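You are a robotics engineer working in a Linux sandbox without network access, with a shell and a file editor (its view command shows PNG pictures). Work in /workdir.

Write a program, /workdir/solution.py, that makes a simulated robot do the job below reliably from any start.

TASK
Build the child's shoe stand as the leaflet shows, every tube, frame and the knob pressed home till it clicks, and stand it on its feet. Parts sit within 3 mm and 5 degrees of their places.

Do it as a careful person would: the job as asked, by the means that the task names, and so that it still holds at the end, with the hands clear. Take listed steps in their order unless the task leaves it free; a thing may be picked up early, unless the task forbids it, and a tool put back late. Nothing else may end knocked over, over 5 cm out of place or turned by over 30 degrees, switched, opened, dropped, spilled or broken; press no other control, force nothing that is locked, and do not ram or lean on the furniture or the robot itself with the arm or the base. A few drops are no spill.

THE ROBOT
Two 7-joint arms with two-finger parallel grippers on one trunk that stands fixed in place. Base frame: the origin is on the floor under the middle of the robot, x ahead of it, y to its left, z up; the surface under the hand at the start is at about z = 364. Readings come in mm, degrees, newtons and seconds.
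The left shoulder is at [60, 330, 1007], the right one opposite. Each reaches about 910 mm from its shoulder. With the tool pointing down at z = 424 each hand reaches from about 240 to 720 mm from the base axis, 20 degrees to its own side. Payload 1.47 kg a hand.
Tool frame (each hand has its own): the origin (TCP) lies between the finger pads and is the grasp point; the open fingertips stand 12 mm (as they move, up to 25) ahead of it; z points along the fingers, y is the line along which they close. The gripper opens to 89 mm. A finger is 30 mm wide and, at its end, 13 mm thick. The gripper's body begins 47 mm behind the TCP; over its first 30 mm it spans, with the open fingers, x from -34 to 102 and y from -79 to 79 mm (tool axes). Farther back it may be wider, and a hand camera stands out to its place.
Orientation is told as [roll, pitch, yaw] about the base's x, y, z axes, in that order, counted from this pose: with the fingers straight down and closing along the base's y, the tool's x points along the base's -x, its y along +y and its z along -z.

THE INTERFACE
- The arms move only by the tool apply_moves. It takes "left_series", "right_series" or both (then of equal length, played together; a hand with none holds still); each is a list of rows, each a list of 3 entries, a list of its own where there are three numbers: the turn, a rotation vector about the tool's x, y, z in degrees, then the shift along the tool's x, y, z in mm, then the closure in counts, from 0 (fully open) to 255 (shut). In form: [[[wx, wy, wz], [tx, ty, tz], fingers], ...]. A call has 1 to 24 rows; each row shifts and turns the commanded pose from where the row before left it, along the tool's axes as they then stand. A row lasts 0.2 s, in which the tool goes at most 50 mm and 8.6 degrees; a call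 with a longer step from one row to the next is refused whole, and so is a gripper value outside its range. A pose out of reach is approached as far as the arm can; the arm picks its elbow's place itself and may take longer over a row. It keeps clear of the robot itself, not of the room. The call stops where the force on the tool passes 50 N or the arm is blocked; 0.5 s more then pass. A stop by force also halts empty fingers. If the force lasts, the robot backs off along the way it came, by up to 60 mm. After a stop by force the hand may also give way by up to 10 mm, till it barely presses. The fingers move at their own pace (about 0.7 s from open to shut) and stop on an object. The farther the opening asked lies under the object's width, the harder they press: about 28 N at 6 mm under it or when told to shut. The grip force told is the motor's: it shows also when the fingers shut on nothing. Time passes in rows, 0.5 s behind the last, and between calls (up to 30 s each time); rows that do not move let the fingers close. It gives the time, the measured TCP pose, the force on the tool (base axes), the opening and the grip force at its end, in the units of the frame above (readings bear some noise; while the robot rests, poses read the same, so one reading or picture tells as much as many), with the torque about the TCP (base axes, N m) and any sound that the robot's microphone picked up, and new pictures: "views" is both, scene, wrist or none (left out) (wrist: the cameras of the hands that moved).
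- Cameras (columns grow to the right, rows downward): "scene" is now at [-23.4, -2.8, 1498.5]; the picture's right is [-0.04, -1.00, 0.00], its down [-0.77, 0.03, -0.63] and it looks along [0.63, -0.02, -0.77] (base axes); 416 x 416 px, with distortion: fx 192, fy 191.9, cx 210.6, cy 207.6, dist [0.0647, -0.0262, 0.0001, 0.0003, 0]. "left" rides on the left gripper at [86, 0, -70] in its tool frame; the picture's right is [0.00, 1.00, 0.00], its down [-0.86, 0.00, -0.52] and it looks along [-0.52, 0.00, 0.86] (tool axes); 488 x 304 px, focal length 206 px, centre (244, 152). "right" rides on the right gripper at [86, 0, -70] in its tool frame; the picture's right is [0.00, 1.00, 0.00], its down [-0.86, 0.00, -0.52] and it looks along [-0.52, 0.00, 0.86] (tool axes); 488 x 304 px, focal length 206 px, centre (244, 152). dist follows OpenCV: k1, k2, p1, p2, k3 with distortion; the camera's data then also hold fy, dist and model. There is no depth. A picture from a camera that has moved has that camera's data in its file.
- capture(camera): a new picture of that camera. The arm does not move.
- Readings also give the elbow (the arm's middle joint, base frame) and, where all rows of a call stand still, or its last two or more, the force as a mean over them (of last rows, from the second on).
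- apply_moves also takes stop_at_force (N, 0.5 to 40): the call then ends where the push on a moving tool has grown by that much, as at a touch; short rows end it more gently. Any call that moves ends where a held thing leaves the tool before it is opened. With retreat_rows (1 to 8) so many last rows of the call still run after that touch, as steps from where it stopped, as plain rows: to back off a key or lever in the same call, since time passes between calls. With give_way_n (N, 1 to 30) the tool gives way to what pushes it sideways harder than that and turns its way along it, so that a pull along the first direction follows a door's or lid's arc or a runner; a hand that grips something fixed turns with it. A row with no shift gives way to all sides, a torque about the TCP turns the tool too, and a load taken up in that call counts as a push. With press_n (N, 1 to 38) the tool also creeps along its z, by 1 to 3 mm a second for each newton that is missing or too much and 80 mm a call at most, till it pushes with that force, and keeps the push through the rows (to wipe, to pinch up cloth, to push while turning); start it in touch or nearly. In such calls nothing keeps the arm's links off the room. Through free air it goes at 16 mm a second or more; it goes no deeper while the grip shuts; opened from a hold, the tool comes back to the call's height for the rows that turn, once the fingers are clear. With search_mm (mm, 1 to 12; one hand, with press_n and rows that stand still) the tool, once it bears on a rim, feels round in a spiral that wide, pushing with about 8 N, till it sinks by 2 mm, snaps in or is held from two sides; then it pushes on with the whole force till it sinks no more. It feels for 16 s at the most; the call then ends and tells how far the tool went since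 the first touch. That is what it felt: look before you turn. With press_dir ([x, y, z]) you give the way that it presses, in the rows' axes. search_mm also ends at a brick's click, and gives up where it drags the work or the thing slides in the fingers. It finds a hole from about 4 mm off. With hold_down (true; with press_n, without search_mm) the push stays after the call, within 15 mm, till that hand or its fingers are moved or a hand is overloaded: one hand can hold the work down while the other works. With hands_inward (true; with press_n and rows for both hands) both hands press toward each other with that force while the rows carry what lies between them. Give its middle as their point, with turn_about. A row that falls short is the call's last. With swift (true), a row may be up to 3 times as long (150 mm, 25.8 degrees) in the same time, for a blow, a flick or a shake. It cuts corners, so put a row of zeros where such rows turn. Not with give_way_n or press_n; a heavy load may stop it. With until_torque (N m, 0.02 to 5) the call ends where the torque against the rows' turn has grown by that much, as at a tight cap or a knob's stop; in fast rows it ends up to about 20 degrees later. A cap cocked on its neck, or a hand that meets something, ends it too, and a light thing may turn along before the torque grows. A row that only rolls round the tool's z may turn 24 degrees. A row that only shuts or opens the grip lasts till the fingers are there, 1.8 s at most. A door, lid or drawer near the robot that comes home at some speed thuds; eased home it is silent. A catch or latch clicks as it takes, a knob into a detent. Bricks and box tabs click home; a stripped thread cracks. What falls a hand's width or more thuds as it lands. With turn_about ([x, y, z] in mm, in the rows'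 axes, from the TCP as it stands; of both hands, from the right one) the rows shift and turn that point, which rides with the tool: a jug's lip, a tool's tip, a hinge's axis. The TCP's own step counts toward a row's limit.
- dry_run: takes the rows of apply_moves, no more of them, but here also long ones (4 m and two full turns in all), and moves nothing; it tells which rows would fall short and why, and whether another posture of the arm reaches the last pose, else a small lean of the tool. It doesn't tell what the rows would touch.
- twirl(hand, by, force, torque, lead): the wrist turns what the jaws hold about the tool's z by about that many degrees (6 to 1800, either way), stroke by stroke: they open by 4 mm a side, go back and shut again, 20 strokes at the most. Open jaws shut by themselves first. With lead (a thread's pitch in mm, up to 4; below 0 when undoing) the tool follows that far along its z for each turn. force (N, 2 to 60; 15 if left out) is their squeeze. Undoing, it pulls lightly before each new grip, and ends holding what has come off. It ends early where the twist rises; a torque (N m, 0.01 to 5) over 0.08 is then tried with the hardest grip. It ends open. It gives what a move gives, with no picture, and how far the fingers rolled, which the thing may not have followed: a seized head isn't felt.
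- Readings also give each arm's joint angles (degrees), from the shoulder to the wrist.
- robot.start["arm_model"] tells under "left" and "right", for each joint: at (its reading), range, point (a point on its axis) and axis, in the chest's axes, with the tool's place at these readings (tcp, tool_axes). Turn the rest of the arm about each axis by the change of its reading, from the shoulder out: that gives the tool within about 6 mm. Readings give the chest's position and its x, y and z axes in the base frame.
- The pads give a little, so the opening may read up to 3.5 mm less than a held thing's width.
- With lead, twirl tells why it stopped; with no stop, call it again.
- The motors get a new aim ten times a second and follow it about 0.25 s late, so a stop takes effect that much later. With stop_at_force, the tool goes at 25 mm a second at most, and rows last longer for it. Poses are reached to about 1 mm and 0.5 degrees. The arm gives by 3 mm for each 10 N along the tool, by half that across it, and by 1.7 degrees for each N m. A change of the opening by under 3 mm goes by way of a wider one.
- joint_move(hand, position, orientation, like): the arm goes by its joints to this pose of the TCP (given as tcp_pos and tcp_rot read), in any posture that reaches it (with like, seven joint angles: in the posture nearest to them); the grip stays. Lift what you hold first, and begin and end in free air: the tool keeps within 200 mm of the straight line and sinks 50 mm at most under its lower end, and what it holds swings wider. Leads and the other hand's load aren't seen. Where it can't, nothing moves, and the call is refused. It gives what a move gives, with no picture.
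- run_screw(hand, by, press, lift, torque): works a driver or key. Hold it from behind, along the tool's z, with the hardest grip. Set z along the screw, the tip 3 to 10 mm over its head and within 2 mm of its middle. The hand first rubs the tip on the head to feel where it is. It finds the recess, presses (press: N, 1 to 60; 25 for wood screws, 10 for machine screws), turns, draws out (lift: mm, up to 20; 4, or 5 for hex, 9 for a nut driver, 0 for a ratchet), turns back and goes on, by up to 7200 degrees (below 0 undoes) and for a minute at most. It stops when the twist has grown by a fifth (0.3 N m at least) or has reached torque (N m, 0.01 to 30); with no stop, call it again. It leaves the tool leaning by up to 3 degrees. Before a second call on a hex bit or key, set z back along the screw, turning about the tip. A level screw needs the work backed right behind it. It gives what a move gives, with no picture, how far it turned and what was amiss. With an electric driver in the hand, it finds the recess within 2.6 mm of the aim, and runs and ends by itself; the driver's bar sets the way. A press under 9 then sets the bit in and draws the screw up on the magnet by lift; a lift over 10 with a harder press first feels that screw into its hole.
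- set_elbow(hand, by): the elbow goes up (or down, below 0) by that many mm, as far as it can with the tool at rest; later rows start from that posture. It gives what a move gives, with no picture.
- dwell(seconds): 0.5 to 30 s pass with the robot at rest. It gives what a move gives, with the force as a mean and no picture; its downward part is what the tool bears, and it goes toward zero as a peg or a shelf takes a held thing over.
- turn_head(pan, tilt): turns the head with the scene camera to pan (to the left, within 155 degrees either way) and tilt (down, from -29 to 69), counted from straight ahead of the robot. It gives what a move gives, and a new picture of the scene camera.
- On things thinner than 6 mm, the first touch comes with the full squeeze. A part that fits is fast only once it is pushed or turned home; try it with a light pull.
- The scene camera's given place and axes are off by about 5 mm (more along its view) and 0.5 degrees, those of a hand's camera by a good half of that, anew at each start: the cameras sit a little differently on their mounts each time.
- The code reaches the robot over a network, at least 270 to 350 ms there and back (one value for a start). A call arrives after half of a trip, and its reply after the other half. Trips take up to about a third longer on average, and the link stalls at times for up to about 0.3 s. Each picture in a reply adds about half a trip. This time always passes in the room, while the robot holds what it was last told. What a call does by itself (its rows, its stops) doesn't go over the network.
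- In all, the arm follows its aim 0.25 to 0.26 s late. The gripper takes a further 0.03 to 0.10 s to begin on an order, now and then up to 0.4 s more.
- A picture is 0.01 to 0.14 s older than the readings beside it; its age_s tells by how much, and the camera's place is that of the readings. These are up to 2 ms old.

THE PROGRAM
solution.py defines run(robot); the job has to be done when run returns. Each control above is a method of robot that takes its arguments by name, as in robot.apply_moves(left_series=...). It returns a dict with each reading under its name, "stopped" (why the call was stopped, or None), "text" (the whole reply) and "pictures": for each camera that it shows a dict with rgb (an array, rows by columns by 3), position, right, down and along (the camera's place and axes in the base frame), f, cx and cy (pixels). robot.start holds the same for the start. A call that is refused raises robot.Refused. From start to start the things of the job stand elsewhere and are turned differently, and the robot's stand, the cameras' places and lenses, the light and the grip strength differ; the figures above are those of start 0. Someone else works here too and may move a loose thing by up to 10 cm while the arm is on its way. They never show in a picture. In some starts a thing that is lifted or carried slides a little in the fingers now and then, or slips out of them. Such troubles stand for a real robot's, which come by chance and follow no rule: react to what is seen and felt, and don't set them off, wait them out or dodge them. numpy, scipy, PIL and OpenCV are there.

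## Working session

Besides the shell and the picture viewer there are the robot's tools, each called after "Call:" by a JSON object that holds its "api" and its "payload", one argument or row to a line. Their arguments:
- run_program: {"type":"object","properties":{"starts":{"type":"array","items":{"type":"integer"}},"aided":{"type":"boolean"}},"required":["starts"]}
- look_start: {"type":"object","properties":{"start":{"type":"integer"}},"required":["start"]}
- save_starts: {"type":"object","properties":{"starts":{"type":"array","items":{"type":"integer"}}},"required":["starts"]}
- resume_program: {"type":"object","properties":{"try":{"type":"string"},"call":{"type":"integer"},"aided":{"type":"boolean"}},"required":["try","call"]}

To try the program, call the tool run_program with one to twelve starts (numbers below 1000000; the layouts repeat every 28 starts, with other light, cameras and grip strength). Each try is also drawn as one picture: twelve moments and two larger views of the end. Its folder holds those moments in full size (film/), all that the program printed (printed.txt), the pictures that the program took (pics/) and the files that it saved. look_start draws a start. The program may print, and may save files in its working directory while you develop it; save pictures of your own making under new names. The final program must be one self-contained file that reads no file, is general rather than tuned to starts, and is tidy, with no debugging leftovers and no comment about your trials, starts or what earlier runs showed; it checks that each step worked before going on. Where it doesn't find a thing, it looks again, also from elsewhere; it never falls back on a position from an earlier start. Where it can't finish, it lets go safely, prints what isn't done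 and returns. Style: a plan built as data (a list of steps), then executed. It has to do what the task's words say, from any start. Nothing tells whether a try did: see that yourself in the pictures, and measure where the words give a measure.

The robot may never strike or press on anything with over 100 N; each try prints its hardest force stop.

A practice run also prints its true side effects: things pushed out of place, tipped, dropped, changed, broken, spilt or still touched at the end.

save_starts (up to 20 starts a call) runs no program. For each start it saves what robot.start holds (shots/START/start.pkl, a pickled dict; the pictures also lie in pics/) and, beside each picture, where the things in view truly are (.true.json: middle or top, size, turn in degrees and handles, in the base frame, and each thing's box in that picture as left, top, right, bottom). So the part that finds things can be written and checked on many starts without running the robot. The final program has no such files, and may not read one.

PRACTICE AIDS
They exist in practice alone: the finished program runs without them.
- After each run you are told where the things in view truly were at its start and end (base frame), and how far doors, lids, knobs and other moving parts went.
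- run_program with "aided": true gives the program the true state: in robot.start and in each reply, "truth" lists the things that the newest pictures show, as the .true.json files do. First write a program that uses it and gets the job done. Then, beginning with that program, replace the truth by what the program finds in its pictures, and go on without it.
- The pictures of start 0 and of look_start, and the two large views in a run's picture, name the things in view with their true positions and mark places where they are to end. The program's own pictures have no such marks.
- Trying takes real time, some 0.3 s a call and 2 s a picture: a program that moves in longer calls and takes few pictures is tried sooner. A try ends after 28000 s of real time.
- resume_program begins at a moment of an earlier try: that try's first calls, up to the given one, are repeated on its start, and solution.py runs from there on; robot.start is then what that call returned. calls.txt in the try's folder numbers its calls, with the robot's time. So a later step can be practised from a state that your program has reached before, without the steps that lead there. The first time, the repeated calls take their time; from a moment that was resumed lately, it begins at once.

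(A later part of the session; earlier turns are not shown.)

Call:
{"api": "run_program", "payload": {
  "starts": [50020,50021,50022,50023,50024,50025,50026,50027,50028,50029,50030,50031],
  "aided": true
}}

```text
start 50020: the program ran to its end; ended at 908 s after 429 calls; force stops 0; side effects: kidrack tube4 on the floor; pressed on grey table with the arm or base; picture: runs/020_start50020/film.png
truly, at the start (base frame, mm): blue side frame middle [686.0, 11.0, 750.0], turned -95.0 degrees; shelf tube middle [674.0, 204.0, 815.0], turned -87.0 degrees; shelf tube middle [672.0, 251.0, 815.0], turned -87.0 degrees; shelf tube middle [670.0, 298.0, 815.0], turned -87.0 degrees; shelf tube middle [667.0, 345.0, 815.0], turned -87.0 degrees; handrail tube middle [665.0, 392.0, 815.0], turned -87.0 degrees; white middle frame middle [852.0, 239.0, 755.0], turned -95.0 degrees; shelf tube middle [669.0, -178.0, 815.0], turned -93.0 degrees; shelf tube middle [667.0, -225.0, 815.0], turned -93.0 degrees; shelf tube middle [664.0, -272.0, 815.0], turned -93.0 degrees; shelf tube middle [661.0, -319.0, 815.0], turned -93.0 degrees; handrail tube middle [659.0, -366.0, 815.0], turned -93.0 degrees; red side frame middle [815.0, -240.0, 755.0], turned -95.0 degrees; hanging knob middle [598.0, -258.0, 782.0], turned -128.0 degrees
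truly, at the end (base frame, mm): blue side frame middle [650.0, -1.0, 750.0], turned 180.0 degrees; shelf tube middle [730.0, -49.0, 818.0], turned -180.0 degrees; shelf tube middle [685.0, 39.0, 810.0], turned -73.0 degrees; shelf tube middle [615.0, -49.0, 818.0], turned 176.0 degrees; handrail tube middle [540.0, -1.0, 818.0], turned -125.0 degrees; white middle frame middle [852.0, 239.0, 755.0], turned -95.0 degrees; shelf tube middle [669.0, -178.0, 815.0], turned -93.0 degrees; shelf tube middle [667.0, -225.0, 815.0], turned -93.0 degrees; shelf tube middle [664.0, -272.0, 815.0], turned -93.0 degrees; shelf tube middle [661.0, -319.0, 815.0], turned -93.0 degrees; handrail tube middle [659.0, -366.0, 815.0], turned -93.0 degrees; red side frame middle [815.0, -240.0, 755.0], turned -95.0 degrees; hanging knob middle [598.0, -258.0, 782.0], turned -128.0 degrees; parts board middle [634.0, -270.0, 753.0], turned -93.0 degrees; parts board middle [639.0, 296.0, 753.0], turned -87.0 degrees
The shoe stand is built and stands on its feet.

start 50021: the program ran to its end; ended at 1122 s after 607 calls; force stops 0; side effects: pressed on grey table with the arm or base; picture: runs/020_start50021/film.png
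truly, at the start (base frame, mm): blue side frame middle [681.0, 7.0, 750.0], turned -90.0 degrees; shelf tube middle [640.0, 204.0, 815.0], turned -95.0 degrees; shelf tube middle [644.0, 251.0, 815.0], turned -95.0 degrees; shelf tube middle [648.0, 298.0, 815.0], turned -95.0 degrees; shelf tube middle [652.0, 345.0, 815.0], turned -95.0 degrees; handrail tube middle [656.0, 391.0, 815.0], turned -95.0 degrees; white middle frame middle [828.0, 247.0, 755.0], turned -90.0 degrees; shelf tube middle [667.0, -180.0, 815.0], turned -90.0 degrees; shelf tube middle [667.0, -227.0, 815.0], turned -90.0 degrees; shelf tube middle [667.0, -274.0, 815.0], turned -90.0 degrees; shelf tube middle [666.0, -321.0, 815.0], turned -90.0 degrees; handrail tube middle [666.0, -368.0, 815.0], turned -90.0 degrees; red side frame middle [830.0, -233.0, 755.0], turned -90.0 degrees; hanging knob middle [602.0, -314.0, 782.0], turned 179.0 degrees
truly, at the end (base frame, mm): blue side frame middle [648.0, 2.0, 750.0], turned -180.0 degrees; shelf tube middle [695.0, -41.0, 810.0], turned -129.0 degrees; shelf tube middle [727.0, 50.0, 818.0], turned -173.0 degrees; shelf tube middle [733.0, 249.0, 747.0], turned 0.0 degrees; shelf tube middle [612.0, 50.0, 818.0], turned -176.0 degrees; handrail tube middle [537.0, 2.0, 818.0], turned -44.0 degrees; white middle frame middle [828.0, 247.0, 755.0], turned -90.0 degrees; shelf tube middle [667.0, -180.0, 815.0], turned -90.0 degrees; shelf tube middle [667.0, -227.0, 815.0], turned -90.0 degrees; shelf tube middle [667.0, -274.0, 815.0], turned -90.0 degrees; shelf tube middle [666.0, -321.0, 815.0], turned -90.0 degrees; handrail tube middle [666.0, -368.0, 815.0], turned -90.0 degrees; red side frame middle [830.0, -233.0, 755.0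], turned -90.0 degrees; hanging knob middle [602.0, -314.0, 782.0], turned 179.0 degrees; parts board middle [618.0, 300.0, 753.0], turned -95.0 degrees; parts board middle [637.0, -274.0, 753.0], turned -90.0 degrees
The shoe stand is built and stands on its feet.

start 50022: the program ran to its end; ended at 588 s after 294 calls; force stops 0; side effects: none; picture: runs/020_start50022/film.png
truly, at the start (base frame, mm): blue side frame middle [681.0, -8.0, 750.0], turned 176.0 degrees; shelf tube middle [664.0, 198.0, 815.0], turned -89.0 degrees; shelf tube middle [663.0, 245.0, 815.0], turned -89.0 degrees; shelf tube middle [662.0, 292.0, 815.0], turned -89.0 degrees; shelf tube middle [660.0, 339.0, 815.0], turned -89.0 degrees; handrail tube middle [659.0, 386.0, 815.0], turned -89.0 degrees; white middle frame middle [859.0, 272.0, 755.0], turned 89.0 degrees; shelf tube middle [671.0, -194.0, 815.0], turned -87.0 degrees; shelf tube middle [673.0, -241.0, 815.0], turned -87.0 degrees; shelf tube middle [675.0, -288.0, 815.0], turned -87.0 degrees; shelf tube middle [678.0, -335.0, 815.0], turned -87.0 degrees; handrail tube middle [680.0, -382.0, 815.0], turned -87.0 degrees; red side frame middle [823.0, -270.0, 755.0], turned 92.0 degrees; hanging knob middle [598.0, -202.0, 782.0], turned -22.0 degrees; parts board middle [645.0, -290.0, 753.0], turned -87.0 degrees
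truly, at the end (base frame, mm): blue side frame middle [652.0, 2.0, 750.0], turned 179.0 degrees; shelf tube middle [731.0, -47.0, 818.0], turned 179.0 degrees; shelf tube middle [687.0, 40.0, 810.0], turned 81.0 degrees; shelf tube middle [616.0, -46.0, 818.0], turned 175.0 degrees; shelf tube middle [617.0, 50.0, 818.0], turned 114.0 degrees; handrail tube middle [542.0, 3.0, 818.0], turned -124.0 degrees; white middle frame middle [859.0, 272.0, 755.0], turned 89.0 degrees; shelf tube middle [671.0, -194.0, 815.0], turned -87.0 degrees; shelf tube middle [673.0, -241.0, 815.0], turned -87.0 degrees; shelf tube middle [675.0, -288.0, 815.0], turned -87.0 degrees; shelf tube middle [678.0, -335.0, 815.0], turned -87.0 degrees; handrail tube middle [680.0, -382.0, 815.0], turned -87.0 degrees; red side frame middle [823.0, -270.0, 755.0], turned 92.0 degrees; hanging knob middle [598.0, -202.0, 782.0], turned -22.0 degrees; parts board middle [631.0, 291.0, 753.0], turned -89.0 degrees; parts board middle [645.0, -290.0, 753.0], turned -87.0 degrees
The shoe stand is built and stands on its feet.

start 50023: the program ran to its end; ended at 772 s after 371 calls; force stops 0; side effects: kidrack tube5 on the floor; picture: runs/020_start50023/film.png
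truly, at the start (base frame, mm): blue side frame middle [665.0, 8.0, 750.0], turned -85.0 degrees; shelf tube middle [658.0, 202.0, 815.0], turned -82.0 degrees; shelf tube middle [651.0, 248.0, 815.0], turned -82.0 degrees; shelf tube middle [645.0, 295.0, 815.0], turned -82.0 degrees; shelf tube middle [638.0, 341.0, 815.0], turned -82.0 degrees; handrail tube middle [631.0, 388.0, 815.0], turned -82.0 degrees; white middle frame middle [870.0, 359.0, 755.0], turned -87.0 degrees; shelf tube middle [671.0, -182.0, 815.0], turned -92.0 degrees; shelf tube middle [670.0, -229.0, 815.0], turned -92.0 degrees; shelf tube middle [668.0, -276.0, 815.0], turned -92.0 degrees; shelf tube middle [667.0, -323.0, 815.0], turned -92.0 degrees; handrail tube middle [665.0, -370.0, 815.0], turned -92.0 degrees; red side frame middle [834.0, -218.0, 755.0], turned -85.0 degrees; hanging knob middle [614.0, -358.0, 782.0], turned 165.0 degrees
truly, at the end (base frame, mm): blue side frame middle [644.0, 6.0, 750.0], turned -180.0 degrees; shelf tube middle [724.0, -42.0, 818.0], turned 77.0 degrees; shelf tube middle [724.0, 54.0, 818.0], turned -172.0 degrees; shelf tube middle [609.0, -42.0, 818.0], turned 119.0 degrees; shelf tube middle [609.0, 54.0, 818.0], turned -179.0 degrees; handrail tube middle [284.0, -104.0, 9.0], turned -74.0 degrees; white middle frame middle [870.0, 359.0, 755.0], turned -87.0 degrees; shelf tube middle [671.0, -182.0, 815.0], turned -92.0 degrees; shelf tube middle [670.0, -229.0, 815.0], turned -92.0 degrees; shelf tube middle [668.0, -276.0, 815.0], turned -92.0 degrees; shelf tube middle [667.0, -323.0, 815.0], turned -92.0 degrees; handrail tube middle [665.0, -370.0, 815.0], turned -92.0 degrees; red side frame middle [834.0, -218.0, 755.0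], turned -85.0 degrees; hanging knob middle [614.0, -358.0, 782.0], turned 165.0 degrees; parts board middle [615.0, 290.0, 753.0], turned -82.0 degrees; parts board middle [638.0, -275.0, 753.0], turned -92.0 degrees
The shoe stand is built and stands on its feet.

start 50024: the program ran to its end; ended at 402 s after 199 calls; force stops 0; side effects: none; picture: runs/020_start50024/film.png
truly, at the start (base frame, mm): blue side frame middle [632.0, -2.0, 750.0], turned -95.0 degrees; shelf tube middle [655.0, 182.0, 815.0], turned -85.0 degrees; shelf tube middle [651.0, 228.0, 815.0], turned -85.0 degrees; shelf tube middle [648.0, 275.0, 815.0], turned -85.0 degrees; shelf tube middle [644.0, 322.0, 815.0], turned -85.0 degrees; handrail tube middle [640.0, 369.0, 815.0], turned -85.0 degrees; white middle frame middle [824.0, 362.0, 755.0], turned -109.0 degrees; shelf tube middle [652.0, -191.0, 815.0], turned -77.0 degrees; shelf tube middle [663.0, -237.0, 815.0], turned -77.0 degrees; shelf tube middle [674.0, -283.0, 815.0], turned -77.0 degrees; shelf tube middle [684.0, -329.0, 815.0], turned -77.0 degrees; handrail tube middle [695.0, -374.0, 815.0], turned -77.0 degrees; red side frame middle [861.0, -245.0, 755.0], turned 90.0 degrees; hanging knob middle [634.0, -279.0, 782.0], turned 23.0 degrees
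truly, at the end (base frame, mm): blue side frame middle [647.0, -2.0, 750.0], turned 179.0 degrees; shelf tube middle [725.0, -52.0, 818.0], turned 179.0 degrees; shelf tube middle [727.0, 44.0, 818.0], turned -88.0 degrees; shelf tube middle [610.0, -49.0, 818.0], turned 175.0 degrees; shelf tube middle [612.0, 47.0, 818.0], turned 177.0 degrees; handrail tube middle [536.0, 1.0, 818.0], turned -124.0 degrees; white middle frame middle [824.0, 362.0, 755.0], turned -109.0 degrees; shelf tube middle [652.0, -191.0, 815.0], turned -77.0 degrees; shelf tube middle [663.0, -237.0, 815.0], turned -77.0 degrees; shelf tube middle [674.0, -283.0, 815.0], turned -77.0 degrees; shelf tube middle [684.0, -329.0, 815.0], turned -77.0 degrees; handrail tube middle [695.0, -374.0, 815.0], turned -77.0 degrees; red side frame middle [861.0, -245.0, 755.0], turned 90.0 degrees; hanging knob middle [634.0, -279.0, 782.0], turned 23.0 degrees; parts board middle [617.0, 274.0, 753.0], turned -85.0 degrees; parts board middle [644.0, -290.0, 753.0], turned -77.0 degrees
The shoe stand is built and stands on its feet.

start 50025: the program ran to its end; ended at 916 s after 446 calls; force stops 0; side effects: kidrack tube5 on the floor; picture: runs/020_start50025/film.png
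truly, at the start (base frame, mm): blue side frame middle [722.0, 105.0, 750.0], turned -94.0 degrees; shelf tube middle [699.0, 298.0, 815.0], turned -97.0 degrees; shelf tube middle [705.0, 344.0, 815.0], turned -97.0 degrees; shelf tube middle [710.0, 391.0, 815.0], turned -97.0 degrees; shelf tube middle [716.0, 438.0, 815.0], turned -97.0 degrees; handrail tube middle [722.0, 484.0, 815.0], turned -97.0 degrees; white middle frame middle [887.0, 334.0, 755.0], turned -94.0 degrees; shelf tube middle [710.0, -81.0, 815.0], turned -90.0 degrees; shelf tube middle [710.0, -128.0, 815.0], turned -90.0 degrees; shelf tube middle [710.0, -175.0, 815.0], turned -90.0 degrees; shelf tube middle [710.0, -222.0, 815.0], turned -90.0 degrees; handrail tube middle [710.0, -269.0, 815.0], turned -90.0 degrees; red side frame middle [852.0, -145.0, 755.0], turned -94.0 degrees; hanging knob middle [664.0, -81.0, 782.0], turned 155.0 degrees
truly, at the end (base frame, mm): blue side frame middle [698.0, 97.0, 750.0], turned -179.0 degrees; handrail tube middle [338.0, 37.0, 9.0], turned -61.0 degrees; white middle frame middle [887.0, 334.0, 755.0], turned -94.0 degrees; shelf tube middle [710.0, -81.0, 815.0], turned -90.0 degrees; shelf tube middle [710.0, -128.0, 815.0], turned -90.0 degrees; shelf tube middle [710.0, -175.0, 815.0], turned -90.0 degrees; shelf tube middle [710.0, -222.0, 815.0], turned -90.0 degrees; handrail tube middle [710.0, -269.0, 815.0], turned -90.0 degrees; red side frame middle [852.0, -145.0, 755.0], turned -94.0 degrees; hanging knob middle [664.0, -81.0, 782.0], turned 155.0 degrees; parts board middle [681.0, 395.0, 753.0], turned -97.0 degrees
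The shoe stand is built and stands on its feet.

start 50026: the program ran to its end; ended at 701 s after 331 calls; force stops 0; side effects: none; picture: runs/020_start50026/film.png
truly, at the start (base frame, mm): blue side frame middle [660.0, 5.0, 750.0], turned -90.0 degrees; shelf tube middle [673.0, 205.0, 815.0], turned -82.0 degrees; shelf tube middle [667.0, 251.0, 815.0], turned -82.0 degrees; shelf tube middle [661.0, 298.0, 815.0], turned -82.0 degrees; shelf tube middle [654.0, 345.0, 815.0], turned -82.0 degrees; handrail tube middle [648.0, 391.0, 815.0], turned -82.0 degrees; white middle frame middle [808.0, 245.0, 755.0], turned -90.0 degrees; shelf tube middle [660.0, -181.0, 815.0], turned -90.0 degrees; shelf tube middle [660.0, -228.0, 815.0], turned -90.0 degrees; shelf tube middle [660.0, -275.0, 815.0], turned -90.0 degrees; shelf tube middle [660.0, -322.0, 815.0], turned -90.0 degrees; handrail tube middle [660.0, -369.0, 815.0], turned -90.0 degrees; red side frame middle [864.0, -335.0, 755.0], turned 164.0 degrees; hanging knob middle [592.0, -305.0, 782.0], turned 73.0 degrees
truly, at the end (base frame, mm): blue side frame middle [645.0, 1.0, 750.0], turned 179.0 degrees; shelf tube middle [724.0, -48.0, 818.0], turned 180.0 degrees; shelf tube middle [609.0, -46.0, 818.0], turned 175.0 degrees; shelf tube middle [672.0, 96.0, 747.0], turned -88.0 degrees; handrail tube middle [535.0, 3.0, 818.0], turned -121.0 degrees; white middle frame middle [809.0, 246.0, 755.0], turned -90.0 degrees; shelf tube middle [660.0, -181.0, 815.0], turned -90.0 degrees; shelf tube middle [660.0, -228.0, 815.0], turned -90.0 degrees; shelf tube middle [660.0, -275.0, 815.0], turned -90.0 degrees; shelf tube middle [660.0, -322.0, 815.0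], turned -90.0 degrees; handrail tube middle [660.0, -369.0, 815.0], turned -90.0 degrees; red side frame middle [864.0, -335.0, 755.0], turned 164.0 degrees; hanging knob middle [592.0, -305.0, 782.0], turned 73.0 degrees; parts board middle [630.0, -275.0, 753.0], turned -90.0 degrees; parts board middle [631.0, 294.0, 753.0], turned -82.0 degrees
The shoe stand is built and stands on its feet.

start 50027: the program ran to its end; ended at 409 s after 197 calls; force stops 0; side effects: none; picture: runs/020_start50027/film.png
truly, at the start (base frame, mm): blue side frame middle [641.0, 8.0, 750.0], turned -91.0 degrees; shelf tube middle [647.0, 186.0, 815.0], turned -85.0 degrees; shelf tube middle [642.0, 233.0, 815.0], turned -85.0 degrees; shelf tube middle [638.0, 279.0, 815.0], turned -85.0 degrees; shelf tube middle [633.0, 326.0, 815.0], turned -85.0 degrees; handrail tube middle [629.0, 373.0, 815.0], turned -85.0 degrees; white middle frame middle [792.0, 246.0, 755.0], turned -91.0 degrees; shelf tube middle [660.0, -181.0, 815.0], turned -90.0 degrees; shelf tube middle [660.0, -228.0, 815.0], turned -90.0 degrees; shelf tube middle [660.0, -275.0, 815.0], turned -90.0 degrees; shelf tube middle [660.0, -322.0, 815.0], turned -90.0 degrees; handrail tube middle [660.0, -369.0, 815.0], turned -90.0 degrees; red side frame middle [811.0, -331.0, 755.0], turned -79.0 degrees; hanging knob middle [586.0, -290.0, 782.0], turned -65.0 degrees
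truly, at the end (base frame, mm): blue side frame middle [649.0, 0.0, 750.0], turned -180.0 degrees; shelf tube middle [729.0, -47.0, 818.0], turned -147.0 degrees; shelf tube middle [728.0, 49.0, 818.0], turned -173.0 degrees; shelf tube middle [614.0, -48.0, 818.0], turned 177.0 degrees; shelf tube middle [613.0, 48.0, 818.0], turned -177.0 degrees; handrail tube middle [539.0, 0.0, 818.0], turned -120.0 degrees; white middle frame middle [792.0, 246.0, 755.0], turned -91.0 degrees; shelf tube middle [660.0, -181.0, 815.0], turned -90.0 degrees; shelf tube middle [660.0, -228.0, 815.0], turned -90.0 degrees; shelf tube middle [660.0, -275.0, 815.0], turned -90.0 degrees; shelf tube middle [660.0, -322.0, 815.0], turned -90.0 degrees; handrail tube middle [660.0, -369.0, 815.0], turned -90.0 degrees; red side frame middle [811.0, -331.0, 755.0], turned -79.0 degrees; hanging knob middle [586.0, -290.0, 782.0], turned -65.0 degrees; parts board middle [608.0, 277.0, 753.0], turned -85.0 degrees; parts board middle [630.0, -275.0, 753.0], turned -90.0 degrees
The shoe stand is built and stands on its feet.

start 50028: the program ran to its end; ended at 627 s after 319 calls; force stops 0; side effects: kidrack tube4 on the floor; picture: runs/020_start50028/film.png
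truly, at the start (base frame, mm): blue side frame middle [655.0, 101.0, 750.0], turned -89.0 degrees; shelf tube middle [648.0, 276.0, 815.0], turned -90.0 degrees; shelf tube middle [648.0, 323.0, 815.0], turned -90.0 degrees; shelf tube middle [649.0, 370.0, 815.0], turned -90.0 degrees; shelf tube middle [649.0, 417.0, 815.0], turned -90.0 degrees; handrail tube middle [649.0, 464.0, 815.0], turned -90.0 degrees; white middle frame middle [784.0, 482.0, 755.0], turned -92.0 degrees; shelf tube middle [671.0, -77.0, 815.0], turned -91.0 degrees; shelf tube middle [671.0, -124.0, 815.0], turned -91.0 degrees; shelf tube middle [670.0, -171.0, 815.0], turned -91.0 degrees; shelf tube middle [670.0, -218.0, 815.0], turned -91.0 degrees; handrail tube middle [670.0, -265.0, 815.0], turned -91.0 degrees; red side frame middle [808.0, -135.0, 755.0], turned -89.0 degrees; hanging knob middle [603.0, -143.0, 782.0], turned -24.0 degrees; parts board middle [619.0, 370.0, 753.0], turned -90.0 degrees
truly, at the end (base frame, mm): blue side frame middle [648.0, 97.0, 750.0], turned 179.0 degrees; shelf tube middle [727.0, 48.0, 818.0], turned -173.0 degrees; shelf tube middle [729.0, 143.0, 818.0], turned 176.0 degrees; shelf tube middle [612.0, 49.0, 818.0], turned -179.0 degrees; handrail tube middle [538.0, 98.0, 818.0], turned 93.0 degrees; white middle frame middle [784.0, 482.0, 755.0], turned -92.0 degrees; shelf tube middle [671.0, -77.0, 815.0], turned -91.0 degrees; shelf tube middle [671.0, -124.0, 815.0], turned -91.0 degrees; shelf tube middle [670.0, -171.0, 815.0], turned -91.0 degrees; shelf tube middle [670.0, -218.0, 815.0], turned -91.0 degrees; handrail tube middle [670.0, -265.0, 815.0], turned -91.0 degrees; red side frame middle [808.0, -135.0,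 755.0], turned -89.0 degrees; hanging knob middle [603.0, -143.0, 782.0], turned -24.0 degrees; parts board middle [619.0, 370.0, 753.0], turned -90.0 degrees; parts board middle [640.0, -171.0, 753.0], turned -91.0 degrees
The shoe stand is built and stands on its feet.

start 50029: the program ran to its end; ended at 926 s after 475 calls; force stops 0; side effects: pressed on grey table with the arm or base; picture: runs/020_start50029/film.png
truly, at the start (base frame, mm): blue side frame middle [673.0, 4.0, 750.0], turned -87.0 degrees; shelf tube middle [634.0, 197.0, 815.0], turned -99.0 degrees; shelf tube middle [641.0, 243.0, 815.0], turned -99.0 degrees; shelf tube middle [649.0, 289.0, 815.0], turned -99.0 degrees; shelf tube middle [656.0, 336.0, 815.0], turned -99.0 degrees; handrail tube middle [664.0, 382.0, 815.0], turned -99.0 degrees; white middle frame middle [806.0, 253.0, 755.0], turned -87.0 degrees; shelf tube middle [654.0, -182.0, 815.0], turned -87.0 degrees; shelf tube middle [657.0, -229.0, 815.0], turned -87.0 degrees; shelf tube middle [659.0, -276.0, 815.0], turned -87.0 degrees; shelf tube middle [662.0, -323.0, 815.0], turned -87.0 degrees; handrail tube middle [664.0, -370.0, 815.0], turned -87.0 degrees; red side frame middle [836.0, -226.0, 755.0], turned -87.0 degrees; hanging knob middle [625.0, -329.0, 782.0], turned -91.0 degrees
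truly, at the end (base frame, mm): blue side frame middle [659.0, 4.0, 750.0], turned -177.0 degrees; shelf tube middle [741.0, -40.0, 818.0], turned 153.0 degrees; shelf tube middle [737.0, 55.0, 818.0], turned -172.0 degrees; shelf tube middle [568.0, -170.0, 773.0], turned -85.0 degrees; shelf tube middle [622.0, 50.0, 818.0], turned -177.0 degrees; handrail tube middle [549.0, -1.0, 818.0], turned -126.0 degrees; white middle frame middle [806.0, 253.0, 755.0], turned -87.0 degrees; shelf tube middle [660.0, -184.0, 815.0], turned -86.0 degrees; shelf tube middle [657.0, -229.0, 815.0], turned -87.0 degrees; shelf tube middle [659.0, -276.0, 815.0], turned -87.0 degrees; shelf tube middle [662.0, -323.0, 815.0], turned -87.0 degrees; handrail tube middle [664.0, -370.0, 815.0], turned -87.0 degrees; red side frame middle [836.0, -226.0, 755.0], turned -87.0 degrees; hanging knob middle [625.0, -329.0, 782.0], turned -91.0 degrees; parts board middle [629.0, -277.0, 753.0], turned -87.0 degrees; parts board middle [619.0, 294.0, 753.0], turned -99.0 degrees
The shoe stand is built and stands on its feet.

start 50030: the program ran to its end; ended at 473 s after 225 calls; force stops 0; side effects: none; picture: runs/020_start50030/film.png
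truly, at the start (base frame, mm): blue side frame middle [676.0, -3.0, 750.0], turned -80.0 degrees; shelf tube middle [638.0, 185.0, 815.0], turned -99.0 degrees; shelf tube middle [645.0, 231.0, 815.0], turned -99.0 degrees; shelf tube middle [653.0, 278.0, 815.0], turned -99.0 degrees; shelf tube middle [660.0, 324.0, 815.0], turned -99.0 degrees; handrail tube middle [667.0, 371.0, 815.0], turned -99.0 degrees; white middle frame middle [823.0, 301.0, 755.0], turned 88.0 degrees; shelf tube middle [669.0, -190.0, 815.0], turned -82.0 degrees; shelf tube middle [675.0, -237.0, 815.0], turned -82.0 degrees; shelf tube middle [681.0, -283.0, 815.0], turned -82.0 degrees; shelf tube middle [688.0, -330.0, 815.0], turned -82.0 degrees; handrail tube middle [694.0, -376.0, 815.0], turned -82.0 degrees; red side frame middle [870.0, -341.0, 755.0], turned 82.0 degrees; hanging knob middle [611.0, -329.0, 782.0], turned -12.0 degrees
truly, at the end (base frame, mm): blue side frame middle [637.0, -1.0, 750.0], turned -179.0 degrees; shelf tube middle [717.0, -48.0, 818.0], turned -179.0 degrees; shelf tube middle [716.0, 48.0, 818.0], turned -173.0 degrees; shelf tube middle [602.0, -50.0, 818.0], turned -151.0 degrees; shelf tube middle [601.0, 46.0, 818.0], turned -179.0 degrees; handrail tube middle [526.0, -2.0, 818.0], turned -123.0 degrees; white middle frame middle [823.0, 301.0, 755.0], turned 88.0 degrees; shelf tube middle [669.0, -190.0, 815.0], turned -82.0 degrees; shelf tube middle [675.0, -237.0, 815.0], turned -82.0 degrees; shelf tube middle [681.0, -283.0, 815.0], turned -82.0 degrees; shelf tube middle [688.0, -330.0, 815.0], turned -82.0 degrees; handrail tube middle [694.0, -376.0, 815.0], turned -82.0 degrees; red side frame middle [870.0, -341.0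, 755.0], turned 82.0 degrees; hanging knob middle [611.0, -329.0, 782.0], turned -12.0 degrees; parts board middle [652.0, -287.0, 753.0], turned -82.0 degrees; parts board middle [623.0, 282.0, 753.0], turned -99.0 degrees
The shoe stand is built and stands on its feet.

start 50031: the program ran to its end; ended at 240 s after 135 calls; force stops 0; side effects: none; picture: runs/020_start50031/film.png
truly, at the start (base frame, mm): blue side frame middle [660.0, -95.0, 750.0], turned -90.0 degrees; shelf tube middle [628.0, 83.0, 815.0], turned -106.0 degrees; shelf tube middle [641.0, 129.0, 815.0], turned -106.0 degrees; shelf tube middle [653.0, 174.0, 815.0], turned -106.0 degrees; shelf tube middle [666.0, 219.0, 815.0], turned -106.0 degrees; handrail tube middle [679.0, 264.0, 815.0], turned -106.0 degrees; white middle frame middle [840.0, 244.0, 755.0], turned 83.0 degrees; shelf tube middle [678.0, -274.0, 815.0], turned -92.0 degrees; shelf tube middle [676.0, -321.0, 815.0], turned -92.0 degrees; shelf tube middle [674.0, -368.0, 815.0], turned -92.0 degrees; shelf tube middle [673.0, -415.0, 815.0], turned -92.0 degrees; handrail tube middle [671.0, -462.0, 815.0], turned -92.0 degrees; red side frame middle [808.0, -335.0, 755.0], turned -90.0 degrees; hanging knob middle [604.0, -339.0, 782.0], turned -90.0 degrees
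truly, at the end (base frame, mm): blue side frame middle [635.0, -57.0, 750.0], turned 178.0 degrees; shelf tube middle [713.0, -107.0, 818.0], turned 176.0 degrees; shelf tube middle [716.0, -11.0, 818.0], turned -177.0 degrees; shelf tube middle [598.0, -104.0, 818.0], turned 171.0 degrees; shelf tube middle [601.0, -8.0, 818.0], turned 177.0 degrees; handrail tube middle [524.0, -54.0, 818.0], turned -128.0 degrees; white middle frame middle [840.0, 244.0, 755.0], turned 83.0 degrees; shelf tube middle [678.0, -274.0, 815.0], turned -92.0 degrees; shelf tube middle [676.0, -321.0, 815.0], turned -92.0 degrees; shelf tube middle [674.0, -368.0, 815.0], turned -92.0 degrees; shelf tube middle [673.0, -415.0, 815.0], turned -92.0 degrees; handrail tube middle [671.0, -462.0, 815.0], turned -92.0 degrees; red side frame middle [808.0, -335.0, 755.0], turned -90.0 degrees; hanging knob middle [604.0, -339.0, 782.0], turned -90.0 degrees; parts board middle [625.0, 182.0, 753.0], turned -106.0 degrees; parts board middle [644.0, -367.0, 753.0], turned -92.0 degrees
The shoe stand is built and stands on its feet.
```

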